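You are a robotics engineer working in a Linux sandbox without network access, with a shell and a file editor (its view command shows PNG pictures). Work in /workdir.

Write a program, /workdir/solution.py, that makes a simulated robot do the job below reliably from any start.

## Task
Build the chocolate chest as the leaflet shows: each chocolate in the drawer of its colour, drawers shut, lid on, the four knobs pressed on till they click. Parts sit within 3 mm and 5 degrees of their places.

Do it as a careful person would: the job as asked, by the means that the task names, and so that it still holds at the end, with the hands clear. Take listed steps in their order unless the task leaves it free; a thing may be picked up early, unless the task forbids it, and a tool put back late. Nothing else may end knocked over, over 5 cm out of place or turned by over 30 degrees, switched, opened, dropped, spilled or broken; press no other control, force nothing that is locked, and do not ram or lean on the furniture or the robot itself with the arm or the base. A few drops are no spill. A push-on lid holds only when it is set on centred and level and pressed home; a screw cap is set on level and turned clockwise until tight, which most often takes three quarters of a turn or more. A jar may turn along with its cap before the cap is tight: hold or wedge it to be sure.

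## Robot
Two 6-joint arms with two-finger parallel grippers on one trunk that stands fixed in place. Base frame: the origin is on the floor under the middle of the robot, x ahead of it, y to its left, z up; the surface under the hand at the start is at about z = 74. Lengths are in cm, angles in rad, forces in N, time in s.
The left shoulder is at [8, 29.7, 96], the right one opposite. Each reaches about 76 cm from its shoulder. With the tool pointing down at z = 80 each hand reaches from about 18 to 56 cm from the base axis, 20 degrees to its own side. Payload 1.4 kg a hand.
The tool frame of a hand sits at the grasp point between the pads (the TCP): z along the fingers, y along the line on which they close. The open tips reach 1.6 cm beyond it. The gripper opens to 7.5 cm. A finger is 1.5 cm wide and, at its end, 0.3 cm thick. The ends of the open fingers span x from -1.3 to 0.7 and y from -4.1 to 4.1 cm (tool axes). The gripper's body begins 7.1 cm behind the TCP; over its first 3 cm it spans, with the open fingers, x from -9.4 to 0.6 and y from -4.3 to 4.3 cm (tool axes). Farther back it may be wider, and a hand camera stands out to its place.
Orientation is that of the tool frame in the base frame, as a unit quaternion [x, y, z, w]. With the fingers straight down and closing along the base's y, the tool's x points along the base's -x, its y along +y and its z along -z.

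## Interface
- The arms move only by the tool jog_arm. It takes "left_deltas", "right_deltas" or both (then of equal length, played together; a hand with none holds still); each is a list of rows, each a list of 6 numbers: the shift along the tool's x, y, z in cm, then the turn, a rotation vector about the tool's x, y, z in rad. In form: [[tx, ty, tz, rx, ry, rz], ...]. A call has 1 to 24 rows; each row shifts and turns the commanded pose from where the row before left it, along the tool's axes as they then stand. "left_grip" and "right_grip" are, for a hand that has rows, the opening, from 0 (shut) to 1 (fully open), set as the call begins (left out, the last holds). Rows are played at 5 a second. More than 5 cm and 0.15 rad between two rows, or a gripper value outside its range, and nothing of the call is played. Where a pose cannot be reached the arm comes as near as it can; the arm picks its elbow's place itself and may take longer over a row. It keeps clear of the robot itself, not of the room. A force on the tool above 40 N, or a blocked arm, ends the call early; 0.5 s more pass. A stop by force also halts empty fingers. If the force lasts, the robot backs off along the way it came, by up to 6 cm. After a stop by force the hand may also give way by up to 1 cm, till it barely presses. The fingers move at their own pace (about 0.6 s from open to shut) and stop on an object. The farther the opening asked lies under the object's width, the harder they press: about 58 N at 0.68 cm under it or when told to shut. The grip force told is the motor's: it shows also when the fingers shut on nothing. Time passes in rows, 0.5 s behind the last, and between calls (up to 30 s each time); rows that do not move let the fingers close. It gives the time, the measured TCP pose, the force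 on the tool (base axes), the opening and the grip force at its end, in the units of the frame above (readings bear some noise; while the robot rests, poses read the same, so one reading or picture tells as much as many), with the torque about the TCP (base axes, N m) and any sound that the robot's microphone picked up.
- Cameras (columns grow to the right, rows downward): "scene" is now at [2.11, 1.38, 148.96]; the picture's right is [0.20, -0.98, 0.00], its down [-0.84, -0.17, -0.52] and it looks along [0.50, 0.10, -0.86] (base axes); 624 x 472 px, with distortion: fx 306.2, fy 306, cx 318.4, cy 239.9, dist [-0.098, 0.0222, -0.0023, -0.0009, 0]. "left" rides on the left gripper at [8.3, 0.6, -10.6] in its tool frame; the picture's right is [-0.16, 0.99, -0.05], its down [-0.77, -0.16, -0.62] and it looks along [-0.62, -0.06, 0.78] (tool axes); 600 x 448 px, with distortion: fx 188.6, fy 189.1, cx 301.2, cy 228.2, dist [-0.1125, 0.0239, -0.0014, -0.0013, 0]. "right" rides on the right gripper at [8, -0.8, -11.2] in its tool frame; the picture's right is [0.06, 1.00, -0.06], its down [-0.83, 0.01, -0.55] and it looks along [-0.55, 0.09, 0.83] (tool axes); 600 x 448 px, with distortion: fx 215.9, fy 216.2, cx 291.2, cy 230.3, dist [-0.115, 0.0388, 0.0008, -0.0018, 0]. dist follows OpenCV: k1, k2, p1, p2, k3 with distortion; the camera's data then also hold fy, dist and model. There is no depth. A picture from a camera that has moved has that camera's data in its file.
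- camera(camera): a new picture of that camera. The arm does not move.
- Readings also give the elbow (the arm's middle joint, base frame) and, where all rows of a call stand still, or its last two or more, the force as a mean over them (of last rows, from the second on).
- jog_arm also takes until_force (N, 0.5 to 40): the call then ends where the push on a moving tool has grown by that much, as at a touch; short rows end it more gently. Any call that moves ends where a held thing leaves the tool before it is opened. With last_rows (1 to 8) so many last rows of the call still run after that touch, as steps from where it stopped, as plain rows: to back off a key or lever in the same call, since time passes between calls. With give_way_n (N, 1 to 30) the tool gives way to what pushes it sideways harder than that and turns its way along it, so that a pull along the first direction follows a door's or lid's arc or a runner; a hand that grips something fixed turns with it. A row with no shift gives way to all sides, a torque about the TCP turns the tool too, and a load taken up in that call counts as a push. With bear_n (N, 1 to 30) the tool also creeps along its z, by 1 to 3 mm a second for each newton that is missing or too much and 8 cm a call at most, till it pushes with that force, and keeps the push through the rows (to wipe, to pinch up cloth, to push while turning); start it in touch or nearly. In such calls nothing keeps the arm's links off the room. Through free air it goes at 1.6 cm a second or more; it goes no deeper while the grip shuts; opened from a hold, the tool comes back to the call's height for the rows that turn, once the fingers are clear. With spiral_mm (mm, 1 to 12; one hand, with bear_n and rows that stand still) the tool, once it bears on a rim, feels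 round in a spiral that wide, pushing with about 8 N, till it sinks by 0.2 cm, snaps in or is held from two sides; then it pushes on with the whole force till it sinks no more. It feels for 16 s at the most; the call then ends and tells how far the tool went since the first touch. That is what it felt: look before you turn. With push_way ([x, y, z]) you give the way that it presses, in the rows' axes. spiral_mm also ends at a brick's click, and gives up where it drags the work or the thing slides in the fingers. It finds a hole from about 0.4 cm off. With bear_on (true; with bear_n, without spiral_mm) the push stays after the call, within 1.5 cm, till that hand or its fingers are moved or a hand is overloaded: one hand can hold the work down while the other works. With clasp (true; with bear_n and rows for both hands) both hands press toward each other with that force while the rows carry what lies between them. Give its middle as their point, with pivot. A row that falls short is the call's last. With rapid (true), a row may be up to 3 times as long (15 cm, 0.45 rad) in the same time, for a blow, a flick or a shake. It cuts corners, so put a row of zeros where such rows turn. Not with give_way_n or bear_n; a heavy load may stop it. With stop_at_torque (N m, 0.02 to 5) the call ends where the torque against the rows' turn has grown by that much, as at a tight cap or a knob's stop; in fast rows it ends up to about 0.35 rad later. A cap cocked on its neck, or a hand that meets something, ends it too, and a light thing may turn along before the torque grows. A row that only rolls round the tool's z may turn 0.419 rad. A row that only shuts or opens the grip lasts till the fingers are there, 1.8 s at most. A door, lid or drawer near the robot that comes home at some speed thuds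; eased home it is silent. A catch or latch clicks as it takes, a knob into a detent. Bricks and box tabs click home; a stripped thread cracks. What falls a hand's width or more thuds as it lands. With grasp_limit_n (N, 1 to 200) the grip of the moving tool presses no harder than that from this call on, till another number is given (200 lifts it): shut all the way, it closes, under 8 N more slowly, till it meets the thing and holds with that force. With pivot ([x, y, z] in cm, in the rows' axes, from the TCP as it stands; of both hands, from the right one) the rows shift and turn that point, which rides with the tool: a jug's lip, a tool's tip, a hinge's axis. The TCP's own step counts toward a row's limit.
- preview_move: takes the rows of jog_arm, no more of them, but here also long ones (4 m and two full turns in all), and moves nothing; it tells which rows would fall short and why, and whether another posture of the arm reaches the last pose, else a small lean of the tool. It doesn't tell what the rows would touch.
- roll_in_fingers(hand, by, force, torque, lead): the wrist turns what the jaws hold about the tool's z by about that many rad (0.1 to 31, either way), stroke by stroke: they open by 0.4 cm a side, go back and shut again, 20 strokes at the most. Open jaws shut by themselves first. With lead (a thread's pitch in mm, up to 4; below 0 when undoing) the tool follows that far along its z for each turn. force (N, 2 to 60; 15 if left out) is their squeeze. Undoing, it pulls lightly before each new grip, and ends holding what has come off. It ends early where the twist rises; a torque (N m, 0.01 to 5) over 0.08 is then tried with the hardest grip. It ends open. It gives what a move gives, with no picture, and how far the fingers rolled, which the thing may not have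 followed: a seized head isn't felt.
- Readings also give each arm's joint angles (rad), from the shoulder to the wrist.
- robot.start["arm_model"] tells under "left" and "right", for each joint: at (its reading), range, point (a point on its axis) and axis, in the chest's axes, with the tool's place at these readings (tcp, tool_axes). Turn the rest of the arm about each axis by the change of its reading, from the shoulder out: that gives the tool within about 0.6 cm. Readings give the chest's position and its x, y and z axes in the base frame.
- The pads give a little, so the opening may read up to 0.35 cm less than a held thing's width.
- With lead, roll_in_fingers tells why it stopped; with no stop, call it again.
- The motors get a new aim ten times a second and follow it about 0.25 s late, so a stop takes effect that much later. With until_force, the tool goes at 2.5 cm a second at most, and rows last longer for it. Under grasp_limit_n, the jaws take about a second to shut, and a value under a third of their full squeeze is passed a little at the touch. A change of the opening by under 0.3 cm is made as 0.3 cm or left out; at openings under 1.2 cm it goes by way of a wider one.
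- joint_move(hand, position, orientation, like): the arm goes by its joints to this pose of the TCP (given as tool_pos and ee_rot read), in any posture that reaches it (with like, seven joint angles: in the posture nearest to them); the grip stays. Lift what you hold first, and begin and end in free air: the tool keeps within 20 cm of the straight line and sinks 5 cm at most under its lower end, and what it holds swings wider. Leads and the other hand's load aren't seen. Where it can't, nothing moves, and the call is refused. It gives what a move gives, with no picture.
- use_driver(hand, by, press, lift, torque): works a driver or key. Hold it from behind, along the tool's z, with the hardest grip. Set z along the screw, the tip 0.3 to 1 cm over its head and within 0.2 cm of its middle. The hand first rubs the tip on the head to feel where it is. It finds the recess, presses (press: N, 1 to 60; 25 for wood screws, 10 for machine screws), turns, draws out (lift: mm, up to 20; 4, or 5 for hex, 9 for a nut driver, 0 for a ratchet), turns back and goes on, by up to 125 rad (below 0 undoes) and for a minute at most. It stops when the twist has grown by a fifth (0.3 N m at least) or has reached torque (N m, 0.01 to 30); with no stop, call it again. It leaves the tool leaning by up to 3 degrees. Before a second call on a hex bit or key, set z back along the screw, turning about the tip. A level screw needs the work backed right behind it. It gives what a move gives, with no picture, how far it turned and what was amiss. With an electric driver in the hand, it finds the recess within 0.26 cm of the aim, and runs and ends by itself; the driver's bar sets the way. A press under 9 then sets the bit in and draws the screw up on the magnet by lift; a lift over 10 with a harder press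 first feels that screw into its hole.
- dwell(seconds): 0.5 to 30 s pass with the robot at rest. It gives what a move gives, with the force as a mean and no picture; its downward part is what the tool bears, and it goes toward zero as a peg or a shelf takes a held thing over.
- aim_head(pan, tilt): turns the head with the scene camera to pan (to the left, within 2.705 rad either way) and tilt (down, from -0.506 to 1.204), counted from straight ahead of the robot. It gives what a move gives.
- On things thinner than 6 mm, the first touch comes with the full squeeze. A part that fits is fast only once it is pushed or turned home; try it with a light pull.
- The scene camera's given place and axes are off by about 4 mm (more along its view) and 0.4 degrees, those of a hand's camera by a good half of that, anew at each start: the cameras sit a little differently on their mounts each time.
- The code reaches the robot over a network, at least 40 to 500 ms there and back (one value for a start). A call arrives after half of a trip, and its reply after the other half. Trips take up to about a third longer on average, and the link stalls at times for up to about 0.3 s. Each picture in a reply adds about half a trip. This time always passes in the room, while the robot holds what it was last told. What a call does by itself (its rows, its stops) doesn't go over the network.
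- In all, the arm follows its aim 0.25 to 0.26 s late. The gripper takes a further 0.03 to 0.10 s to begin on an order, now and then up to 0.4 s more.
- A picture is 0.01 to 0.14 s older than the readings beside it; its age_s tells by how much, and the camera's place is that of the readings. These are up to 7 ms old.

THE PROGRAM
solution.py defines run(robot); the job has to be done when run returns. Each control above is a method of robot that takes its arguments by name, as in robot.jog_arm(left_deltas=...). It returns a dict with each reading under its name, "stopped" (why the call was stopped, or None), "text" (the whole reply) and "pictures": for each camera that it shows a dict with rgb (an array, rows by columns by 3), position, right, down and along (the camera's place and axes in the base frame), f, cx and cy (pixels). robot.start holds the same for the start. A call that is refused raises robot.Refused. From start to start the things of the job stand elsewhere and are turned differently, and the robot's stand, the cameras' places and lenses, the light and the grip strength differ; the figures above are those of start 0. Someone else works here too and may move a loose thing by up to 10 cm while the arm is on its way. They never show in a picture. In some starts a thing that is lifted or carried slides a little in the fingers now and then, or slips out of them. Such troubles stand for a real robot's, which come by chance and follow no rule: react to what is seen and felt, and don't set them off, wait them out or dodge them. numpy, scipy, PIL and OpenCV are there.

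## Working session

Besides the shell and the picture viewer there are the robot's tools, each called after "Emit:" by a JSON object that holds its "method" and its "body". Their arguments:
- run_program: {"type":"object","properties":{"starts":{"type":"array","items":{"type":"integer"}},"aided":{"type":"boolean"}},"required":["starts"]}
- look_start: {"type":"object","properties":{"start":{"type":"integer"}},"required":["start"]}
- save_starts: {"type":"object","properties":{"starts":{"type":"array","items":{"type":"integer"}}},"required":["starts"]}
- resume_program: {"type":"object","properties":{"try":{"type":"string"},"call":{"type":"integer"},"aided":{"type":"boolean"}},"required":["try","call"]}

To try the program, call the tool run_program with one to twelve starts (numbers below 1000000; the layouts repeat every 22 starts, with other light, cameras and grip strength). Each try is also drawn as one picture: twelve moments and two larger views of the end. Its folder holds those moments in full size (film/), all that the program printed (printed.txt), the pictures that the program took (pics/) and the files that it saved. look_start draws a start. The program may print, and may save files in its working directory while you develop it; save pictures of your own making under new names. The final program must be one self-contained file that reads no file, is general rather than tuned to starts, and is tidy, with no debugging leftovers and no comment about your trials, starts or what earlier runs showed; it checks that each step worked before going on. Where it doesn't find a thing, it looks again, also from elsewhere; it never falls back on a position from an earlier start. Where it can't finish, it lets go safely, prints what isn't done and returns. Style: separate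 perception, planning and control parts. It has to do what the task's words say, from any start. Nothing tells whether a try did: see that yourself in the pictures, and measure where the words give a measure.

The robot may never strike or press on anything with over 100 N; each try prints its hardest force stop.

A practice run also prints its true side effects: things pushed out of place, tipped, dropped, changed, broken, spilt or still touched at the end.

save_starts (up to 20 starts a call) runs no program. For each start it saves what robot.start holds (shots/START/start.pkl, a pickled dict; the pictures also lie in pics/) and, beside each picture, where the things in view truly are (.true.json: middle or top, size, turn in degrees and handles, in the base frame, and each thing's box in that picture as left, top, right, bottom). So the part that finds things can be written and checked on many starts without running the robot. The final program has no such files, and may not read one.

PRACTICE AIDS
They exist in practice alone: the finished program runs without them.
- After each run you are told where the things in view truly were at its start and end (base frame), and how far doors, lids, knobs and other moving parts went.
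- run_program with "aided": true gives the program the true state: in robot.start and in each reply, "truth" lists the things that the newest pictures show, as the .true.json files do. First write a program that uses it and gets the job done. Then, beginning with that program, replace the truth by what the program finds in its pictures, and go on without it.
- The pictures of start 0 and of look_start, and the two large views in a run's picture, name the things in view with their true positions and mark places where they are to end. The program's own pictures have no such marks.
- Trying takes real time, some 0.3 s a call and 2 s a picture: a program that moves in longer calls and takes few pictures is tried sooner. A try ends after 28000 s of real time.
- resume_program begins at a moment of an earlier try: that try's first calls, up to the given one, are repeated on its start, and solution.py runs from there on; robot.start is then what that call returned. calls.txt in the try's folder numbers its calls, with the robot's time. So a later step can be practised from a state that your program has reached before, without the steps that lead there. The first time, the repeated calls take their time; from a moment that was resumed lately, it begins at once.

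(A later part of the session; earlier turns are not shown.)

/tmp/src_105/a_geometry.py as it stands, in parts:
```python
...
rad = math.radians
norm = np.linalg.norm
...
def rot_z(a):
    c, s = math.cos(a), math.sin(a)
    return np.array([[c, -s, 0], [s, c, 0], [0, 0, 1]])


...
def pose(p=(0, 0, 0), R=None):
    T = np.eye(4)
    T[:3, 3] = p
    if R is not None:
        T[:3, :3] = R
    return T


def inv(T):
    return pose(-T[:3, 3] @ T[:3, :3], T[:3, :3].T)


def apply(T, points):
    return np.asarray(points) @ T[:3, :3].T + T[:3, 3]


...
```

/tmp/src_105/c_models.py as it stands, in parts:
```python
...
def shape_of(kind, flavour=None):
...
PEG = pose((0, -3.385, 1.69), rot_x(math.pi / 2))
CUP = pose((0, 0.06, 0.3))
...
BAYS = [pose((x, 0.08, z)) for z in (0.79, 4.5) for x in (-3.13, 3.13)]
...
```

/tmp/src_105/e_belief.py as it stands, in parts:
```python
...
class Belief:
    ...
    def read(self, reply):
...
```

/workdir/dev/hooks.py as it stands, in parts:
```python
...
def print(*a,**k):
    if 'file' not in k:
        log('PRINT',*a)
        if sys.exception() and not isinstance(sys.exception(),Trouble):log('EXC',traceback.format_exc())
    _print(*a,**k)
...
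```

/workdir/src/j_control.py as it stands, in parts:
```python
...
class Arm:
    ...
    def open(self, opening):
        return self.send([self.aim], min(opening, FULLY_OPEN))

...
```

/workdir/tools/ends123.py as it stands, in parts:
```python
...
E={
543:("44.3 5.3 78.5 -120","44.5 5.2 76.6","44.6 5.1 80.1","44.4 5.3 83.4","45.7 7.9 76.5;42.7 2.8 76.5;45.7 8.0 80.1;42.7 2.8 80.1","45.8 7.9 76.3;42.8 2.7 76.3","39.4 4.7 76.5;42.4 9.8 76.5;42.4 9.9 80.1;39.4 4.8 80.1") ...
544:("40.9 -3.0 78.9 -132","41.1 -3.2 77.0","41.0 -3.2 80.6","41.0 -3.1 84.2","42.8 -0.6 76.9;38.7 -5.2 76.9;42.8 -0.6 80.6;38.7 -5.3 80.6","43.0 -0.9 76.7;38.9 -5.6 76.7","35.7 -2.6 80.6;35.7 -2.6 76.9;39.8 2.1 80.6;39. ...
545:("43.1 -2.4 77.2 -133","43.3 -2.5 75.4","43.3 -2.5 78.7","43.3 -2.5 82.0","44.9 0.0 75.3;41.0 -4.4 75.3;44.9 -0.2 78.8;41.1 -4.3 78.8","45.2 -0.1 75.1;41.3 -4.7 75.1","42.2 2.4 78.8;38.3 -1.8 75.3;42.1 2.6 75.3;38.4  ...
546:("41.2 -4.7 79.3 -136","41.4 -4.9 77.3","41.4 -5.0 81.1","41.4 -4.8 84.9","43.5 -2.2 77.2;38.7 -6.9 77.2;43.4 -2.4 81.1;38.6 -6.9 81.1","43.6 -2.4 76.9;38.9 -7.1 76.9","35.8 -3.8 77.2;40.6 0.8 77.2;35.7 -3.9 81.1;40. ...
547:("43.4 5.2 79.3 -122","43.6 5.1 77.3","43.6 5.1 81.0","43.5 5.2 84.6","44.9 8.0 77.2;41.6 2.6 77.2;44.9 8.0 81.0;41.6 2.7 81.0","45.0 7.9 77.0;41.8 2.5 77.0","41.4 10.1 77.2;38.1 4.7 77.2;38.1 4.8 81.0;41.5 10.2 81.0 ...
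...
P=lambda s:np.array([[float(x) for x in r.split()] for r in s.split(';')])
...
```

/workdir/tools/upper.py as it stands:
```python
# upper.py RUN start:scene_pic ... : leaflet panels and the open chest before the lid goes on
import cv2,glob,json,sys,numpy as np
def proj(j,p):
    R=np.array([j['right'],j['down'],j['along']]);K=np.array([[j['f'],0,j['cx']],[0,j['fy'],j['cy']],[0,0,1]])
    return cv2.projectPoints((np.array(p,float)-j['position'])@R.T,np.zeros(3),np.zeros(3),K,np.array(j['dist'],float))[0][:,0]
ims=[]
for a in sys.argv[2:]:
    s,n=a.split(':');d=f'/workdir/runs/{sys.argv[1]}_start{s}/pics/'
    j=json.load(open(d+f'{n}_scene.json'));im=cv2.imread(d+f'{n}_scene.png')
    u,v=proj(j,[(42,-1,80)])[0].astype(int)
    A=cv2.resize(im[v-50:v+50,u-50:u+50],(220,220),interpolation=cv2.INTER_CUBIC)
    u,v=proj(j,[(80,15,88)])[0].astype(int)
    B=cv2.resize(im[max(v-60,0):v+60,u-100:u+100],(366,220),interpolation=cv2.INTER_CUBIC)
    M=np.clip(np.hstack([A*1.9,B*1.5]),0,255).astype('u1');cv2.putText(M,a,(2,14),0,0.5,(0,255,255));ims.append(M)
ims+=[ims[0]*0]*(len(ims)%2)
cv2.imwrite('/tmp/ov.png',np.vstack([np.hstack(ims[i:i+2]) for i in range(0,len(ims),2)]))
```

View /tmp/ov.png

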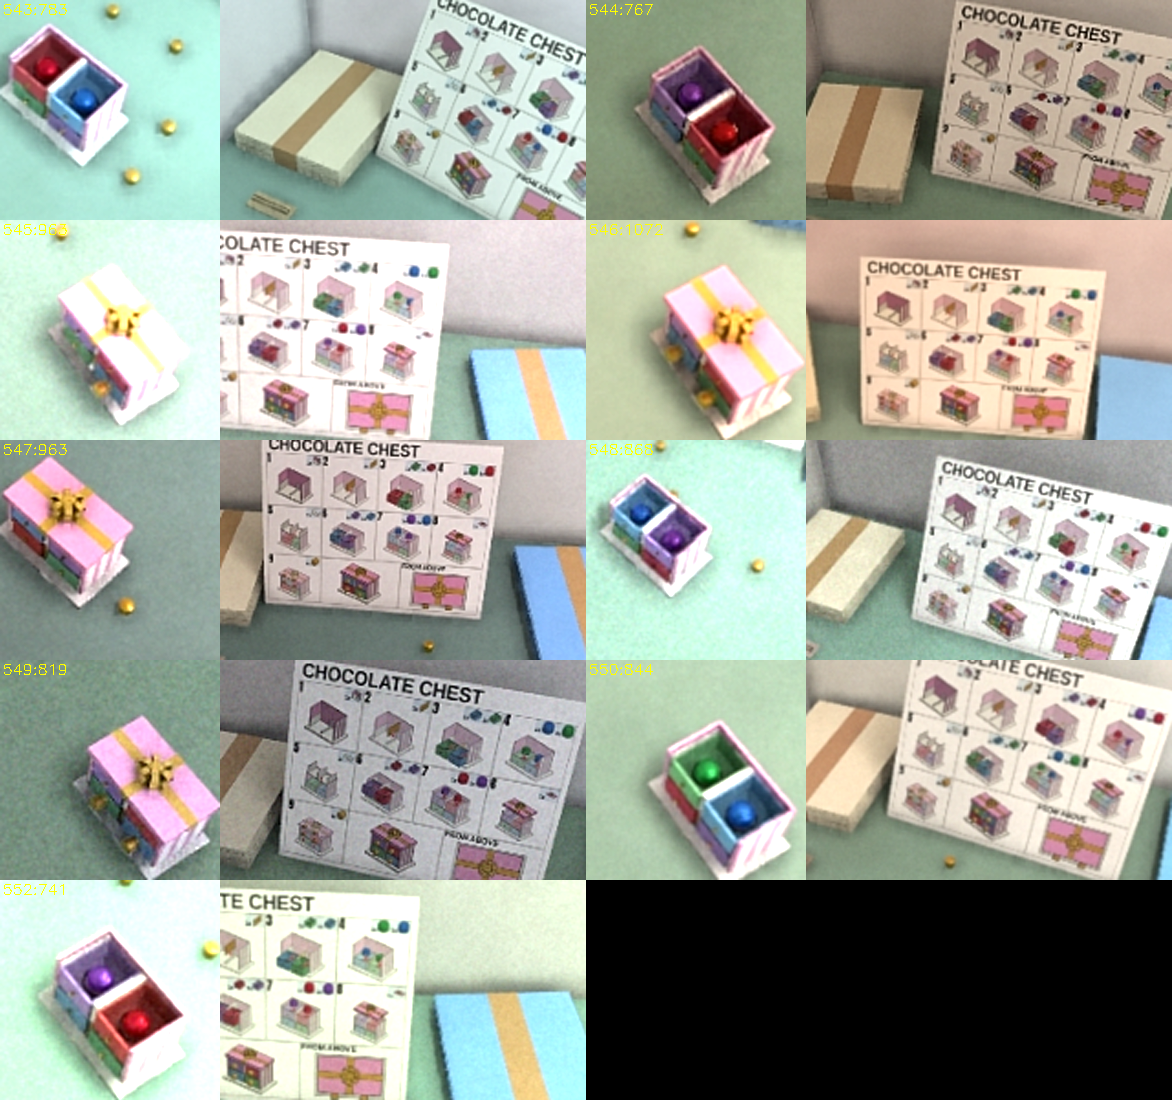

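View /workdir/runs/123_start551/film.png

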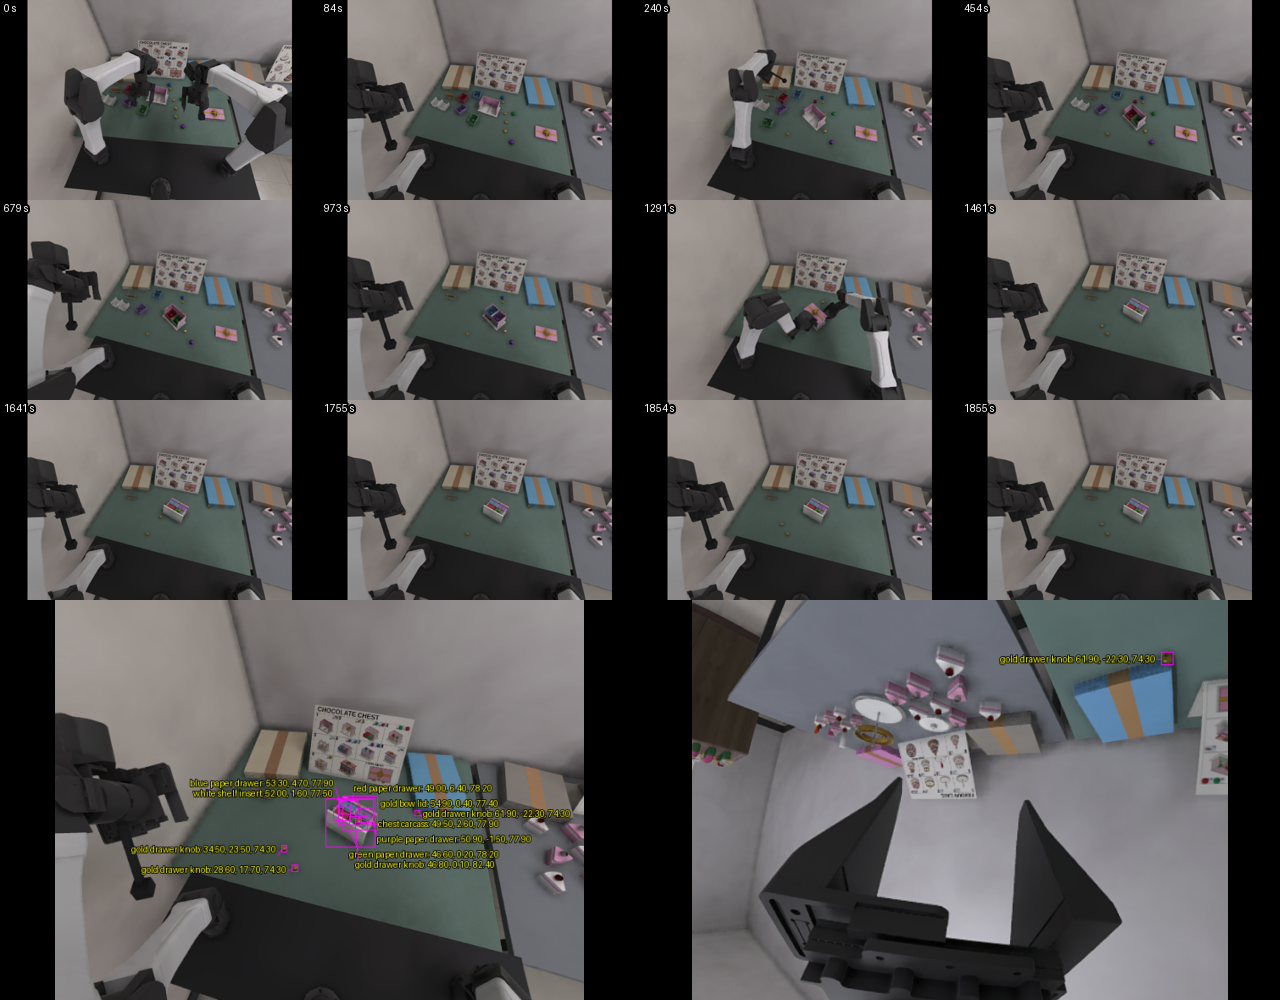

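```bash
cd /workdir && python3 - <<'EOF'
import io,contextlib,glob,os,cv2
with contextlib.redirect_stdout(io.StringIO()): exec(open('tools/ends123.py').read())
np.set_printoptions(precision=1,suppress=True)
for n,(c,dv,sh,ld,dr,ch,kn) in E.items():
    c=P(c)[0];dr=P(dr);k=(P(ld)[0,2]-P(dv)[0,2])/(8.2+1.55-0.79-1.72)
    C=pose(c[:3]-Z*4.52*k,rot_z(rad(c[3])));L=lambda p:apply(inv(C),p)
    w=lambda T,kind,f=None:apply(T,shape_of(kind,f).middle)*k
    D=np.array([L(p)-w(B,'drawer','red') for p,B in zip(dr,BAYS)])*10
    H=np.array([L(p)-w(B@CUP,'chocolate','red') for p,B in zip(P(ch),BAYS)])*10
    K=np.array([min((L(p)-w(B@PEG,'knob') for p in P(kn)),key=norm) for B in BAYS])*10
    print(n,'vs own drawer: choc',norm(H-D[:2],axis=1),'knob',norm(K-D,axis=1),'mean of all',np.vstack([D,H,K]).mean(0))
    if n==545:print(D.tolist() and D,H,K,sep='\n')
n=sorted((int(os.path.basename(p).split('_')[0]) for p in glob.glob('runs/123_start545/pics/*_scene.png')));print(n[-14:])
os.system('python3 tools/upper.py 123 545:800 546:926 547:919 549:647');A=cv2.imread('/tmp/ov.png')
os.system('python3 tools/pc.py 123_start551 0.65 150 70 300 260 6 906 918 924 928 930 935 940 945 949 951 958 966');B=cv2.imread('/tmp/ov.png')
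W=max(A.shape[1],B.shape[1]);cv2.imwrite('/tmp/ov.png',np.vstack([np.pad(M,((0,0),(0,W-M.shape[1]),(0,0))) for M in (A,B)]))
EOF
awk '$2>1330 && $2<1470 {printf "%s:%.0f:%s ", $1,$2,substr($4,1,3)}' runs/123_start551/calls.txt; echo; grep -n "def \|^class " src/l_fitting.py
```

```text
543 vs own drawer: choc [2.1 1.6] knob [0.4 0.4 0.4 1. ] mean of all [-0.2 -0.  -0.1]
544 vs own drawer: choc [1. 2.] knob [0.4 1.1 0.4 0.4] mean of all [0.7 0.2 0.6]
545 vs own drawer: choc [1.3 1.4] knob [1.3 0.9 0.9 0.9] mean of all [-0.7 -0.8  0.3]
[[-1.3 -1.7  0. ]
 [ 0.4 -0.2  0. ]
 [ 0.2 -0.3  1.2]
 [-1.  -0.1  1.2]]
[[-2.6 -1.6 -0.1]
 [ 0.6  1.2 -0.1]]
[[-1.2 -2.9 -0.4]
 [-0.2 -0.7 -0.4]
 [-0.4 -0.8  0.8]
 [-1.6 -0.6  0.8]]
546 vs own drawer: choc [1.5 0.9] knob [1.  0.8 0.7 1. ] mean of all [ 0.2 -0.   0.6]
547 vs own drawer: choc [1.8 0.9] knob [0.9 0.9 0.9 0.9] mean of all [-0.1 -0.4  0.1]
548 vs own drawer: choc [1.5 1.5] knob [0.6 0.6 0.6 0.6] mean of all [-0.2 -0.5  0.4]
549 vs own drawer: choc [1.5 1. ] knob [0.4 0.4 1.4 0.4] mean of all [ 0.4 -0.2  0.4]
550 vs own drawer: choc [1.7 2.5] knob [0.4 1.1 1.1 1.1] mean of all [-0.7 -0.7  0. ]
552 vs own drawer: choc [1.  1.3] knob [0.7 0.9 0.7 0.7] mean of all [-0.4  0.4  0.9]
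[635, 678, 756, 800, 837, 855, 944, 962, 963, 992, 1018, 1064, 1111, 1170]
912:1331:jog 913:1333:jog 914:1333:cam 915:1334:jog 916:1335:cam 917:1336:jog 918:1337:jog 919:1339:jog 920:1339:cam 921:1340:joi 922:1342:jog 923:1345:jog 924:1347:jog 925:1347:cam 926:1349:jog 927:1351:jog 928:1352:jog 929:1353:jog 930:1354:jog 931:1355:cam 932:1356:joi 933:1362:jog 934:1366:jog 935:1366:joi 936:1371:jog 937:1371:cam 938:1374:jog 939:1374:cam 940:1376:jog 941:1376:cam 942:1378:jog 943:1379:jog 944:1380:jog 945:1382:jog 946:1382:cam 947:1384:joi 948:1385:jog 949:1389:jog 950:1390:jog 951:1390:cam 952:1391:cam 953:1392:joi 954:1398:jog 955:1400:jog 956:1400:cam 957:1403:jog 958:1403:cam 959:1405:jog 960:1407:jog 961:1408:jog 962:1410:jog 963:1410:cam 964:1412:jog 965:1414:jog 966:1414:cam 967:1416:jog 968:1418:jog 969:1419:jog 970:1421:jog 971:1421:cam 972:1423:jog 973:1423:cam 974:1425:jog 975:1425:cam 976:1427:jog 977:1428:cam 978:1431:jog 979:1432:joi 980:1437:jog 981:1440:jog 982:1440:joi 983:1442:jog 984:1446:jog 985:1448:jog 986:1448:cam 987:1449:jog 988:1450:jog 989:1452:jog 990:1453:jog 991:1454:cam 992:1454:joi 993:1460:jog 994:1460:cam 995:1461:cam 996:1462:joi 997:1468:jog 998:1468:jog 999:1469:cam 
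11:class Fitter(Worker):
12:    def place_on(self, parent, local):
15:    def drawers_in(self):
18:    def watch(self, arm, part, *others):
26:    def go_to_chest(self, arm, tool, opening=None):
36:    def look_from_side(self, arm, plate):
45:    def steer(self, arm, part, parent, local, points, step):
47:        def goal():
67:    def guide(self, arm, step, aim, turn):
83:    def insert(self, step):
90:        def tool_at(stage_):
113:    def doubt_seats(self):
119:    def check_seat(self, arm, part):
128:    def back_chest(self, drawer):
140:    def press_home(self, arm, knob, drawer):
157:    def push_home(self, step):
167:        def tool(ahead, up=0.0):
191:    def sits(self, step):
```

View /tmp/ov.png

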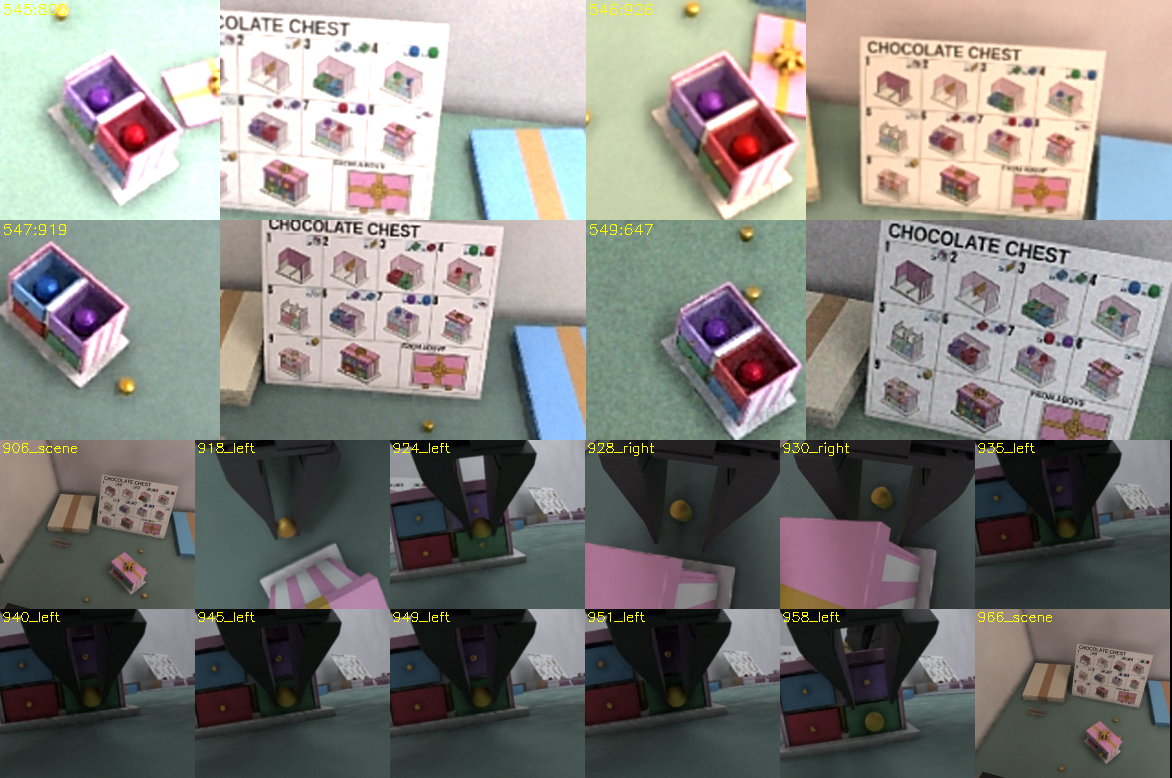

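```bash
cd /workdir && python3 tools/pc.py 123_start551 0.95 150 70 300 260 4 1008 1013 1015 1020 1023 1028 1030 1032 1034 1043 1048 1051; python3 -c "
import cv2,numpy as np
m=cv2.imread('/tmp/ov.png');cv2.imwrite('/tmp/ov.png',(255*(m/255)**0.55).astype('u1'))"; sed -n 18,156p src/l_fitting.py
```

```text
    def watch(self, arm, part, *others):
        view = self.look(arm, part, *others, self.carcass)
        if part.parent == arm.hand:
            self.check_hold(arm, part, view)
        if view.denies(self.carcass) and not track_part(view, self.carcass, 2.0):
            raise Trouble("the chest is not where it was")
        return view

    def go_to_chest(self, arm, tool, opening=None):
        """Travel to the chest, and make sure that nobody has moved it meanwhile."""
        chest, before = self.carcass, self.belief.pose(self.carcass)
        self.go(arm, tool, opening)
        view = self.look(arm, chest, *filter(None, [arm.holding()]))
        if (view.denies(chest) and not track_part(view, chest, 2.0)
                or separation(before, self.belief.pose(chest))[0] > 1.5):
            self.survey()
            raise Trouble("the chest has been moved")

    def look_from_side(self, arm, plate):
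        """A hand sees a plate that it holds only edge on, so the other hand looks at its face."""
        helper, T = self.arms[other(arm.hand)], self.belief.pose(plate)
        q = plan_view(self.belief, helper.hand, T[:3, 3] + Z, 29, along=T[:3, 0])
        if q is not None and helper.travel(q, FULLY_OPEN):
            self.belief.loosen(plate, freedom(plate) * 0.3)
            self.look(helper, plate, self.carcass)
        self.park([helper.hand])

    def steer(self, arm, part, parent, local, points, step):
        """Move, look and correct till points of the held part are where `local` puts them."""
        def goal():
            place = self.place_on(parent, local)
            tool = place @ inv(part.local)
            return tool, gauge(tool, apply(place, points * self.belief.scale),
                               self.belief.pose(parent)[:3, :3], step.tolerance)

        chest = self.belief.pose(self.carcass)
        for _ in range(4 if step.free else 2):
            tool, care = goal()
            if step.free:
                arm.trim(tool, care * 1.2)
            else:
                arm.glide([tool], step=0.35, care=care)
            self.watch(arm, part, self.carcass if part.kind == "knob" else parent)
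            if arm.miss(*goal()) < 1:
                return True
            if separation(chest, self.belief.pose(self.carcass))[0] > 0.35:
                return False
        return step.free and arm.miss(*goal()) < 2.5

    def guide(self, arm, step, aim, turn):
        """Lead a held part through the stages of its way; False where it catches."""
        part, parent = step.part, step.parent
        self.watch(arm, part, parent)
        if part is self.divider:
            self.look_from_side(arm, part)
        if part.kind == "knob":
            self.back_chest(parent)
        self.link.clicks, points = 0, apply(inv(turn), step.way.points)
        through = all(self.steer(arm, part, parent, aim @ stage_.offset @ turn, points, stage_)
                      for stage_ in step.way.stages[1:])
        if part.kind != "knob":
            return through
        part.fast = (through or self.link.clicks > 0) and self.press_home(arm, part, parent)
        return part.fast

    def insert(self, step):
        """Fetch a part and put it into its seat; where it catches, draw back and aim anew."""
        belief, part, parent, seat, way = self.belief, *step
        seating = plan_seating(belief, part, self.place_on(parent, seat), way)
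        arm = self.fetch(part, lambda hand, grasp: seating(hand, grasp)[0])
        turn = seating(arm.hand, arm.grasp)[1]

        def tool_at(stage_):
            return self.place_on(parent, seat @ stage_.offset @ turn) @ inv(part.local)

        self.go_to_chest(arm, tool_at(way.stages[0]))
        rest = belief.scaled(seat) @ pose(R=rot_z(yaw_of(turn)))
        part.haunt, is_in = None if part is self.divider else (parent, rest), False
        for side_step in way.side_steps:
            aim = seat @ pose(side_step + release_lift(belief, part))
            try:
                is_in = self.guide(arm, step, aim, turn)
            finally:
                if not is_in and arm.holding():
                    arm.glide([tool_at(stage_) for stage_ in way.stages[1::-1]])
            if is_in:
                short = (inv(self.place_on(parent, seat)) @ belief.pose(part))[1, 3]
                self.let_go(arm, part, parent, shifted(rest, Y * short * (part.kind == "drawer")),
                            way.spare, way.retreat)
                return self.check_seat(arm, part)
        part.tumbled = part.is_round
        if parent is self.carcass:
            self.doubt_seats()
        raise Trouble(f"the {part.name} does not go in")

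    def doubt_seats(self):
        """The drawers and the divider may have slid forward; they are to be pushed home anew."""
        for part in self.drawers_in() + [self.divider] * (self.shelf.parent is not self.carcass):
            if part.parent is self.carcass:
                part.local = shifted(part.local, -0.3 * Y)

    def check_seat(self, arm, part):
        """Look at a part that has been let go; from above, if it does not show from here."""
        view = self.watch(arm, part, part.parent)
        if not view.confirms(part):
            view = self.inspect(part, hand=arm.hand, along=Z)
        if view.denies(part) and view.fits[part].fill < 0.8:
            self.belief.lose(part)
            raise Trouble(f"the {part.name} has not stayed in its seat")

    def back_chest(self, drawer):
        """Set the right hand's fingertips against the back wall, behind a drawer's peg."""
        belief, arm, chest = self.belief, self.arms["right"], self.carcass
        tool, opening = plan_backing(belief, chest, drawer)
        if tool is None:
            raise Trouble("the right hand does not get behind the chest")
        if (np.array(separation(arm.tool, belief.pose(chest) @ tool)) > (1.5, 0.1)).any():
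            self.go(arm, belief.pose(chest) @ shifted(tool, 1.2 * Y), opening)
        self.look(arm, chest)
        arm.glide([belief.pose(chest) @ shifted(tool, -0.05 * Y)], step=0.4)
        self.look(arm, chest)

    def press_home(self, arm, knob, drawer):
        """Press a knob against the backing hand, ever harder till it clicks.

        If no click is heard, a light pull tells: a knob that is fast takes the drawer along.
        """
        backer, push = self.arms["right"], self.belief.pose(self.carcass)[:3, 1]
        rest = {arm: arm.q, backer: backer.q}
        for force in PRESS_FORCES:
            if self.link.clicks or not clasp(rest, {arm: push * force, backer: -push * force}):
                break
        clasp(rest, dict.fromkeys(rest, np.zeros(3)))
        if self.link.clicks:
            return True
        arm.glide([shifted(arm.tool, -0.9 * push)], step=0.3)
        self.watch(arm, knob, drawer)
        return separation(self.belief.pose(knob), self.place_on(drawer, PEG))[0] < 0.15
```

View /tmp/ov.png

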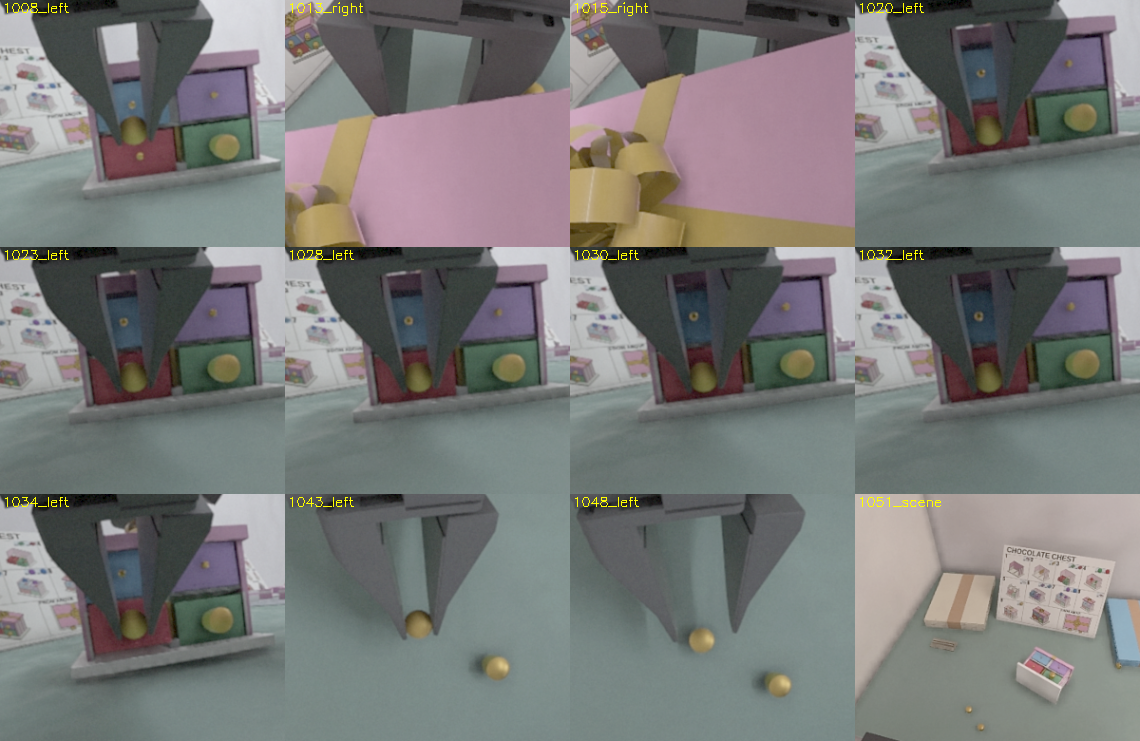

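```bash
cd /workdir && cmp solution.py runs/123_start552/solution.py && echo "same file as run 123"; grep -nE "open\(['\"]|imwrite|savetxt|pickle|truth|\.load\(" solution.py; grep -n "print(" solution.py; grep -nE "^(import|from) " solution.py
```

```text
same file as run 123
1848:        others = [footprint(belief, p) for p in belief.located() if p.root() is not part]
1878:            room = self.room(footprint(belief, part, T)).min()
2049:def footprint(belief, part, T=None):
2056:            and norm(footprint(belief, part)[:, None] - zone, axis=2).min() < margin]
2069:                + max(0, 3 - inside(table, footprint(belief, carcass, home)).min()))
3320:                print(f"Setback: {trouble}.")
3347:        print("The chest is built.")
3349:        print(f"Stopped: {trouble}. Not done or in doubt: {', '.join(builder.unfinished())}.")
8:import itertools
9:import math
10:from collections import Counter, namedtuple
11:from contextlib import suppress
12:from functools import cached_property, lru_cache
13:from types import SimpleNamespace
15:import cv2
16:import numpy as np
17:from scipy.spatial import ConvexHull, KDTree
18:from scipy.spatial.transform import Rotation
```

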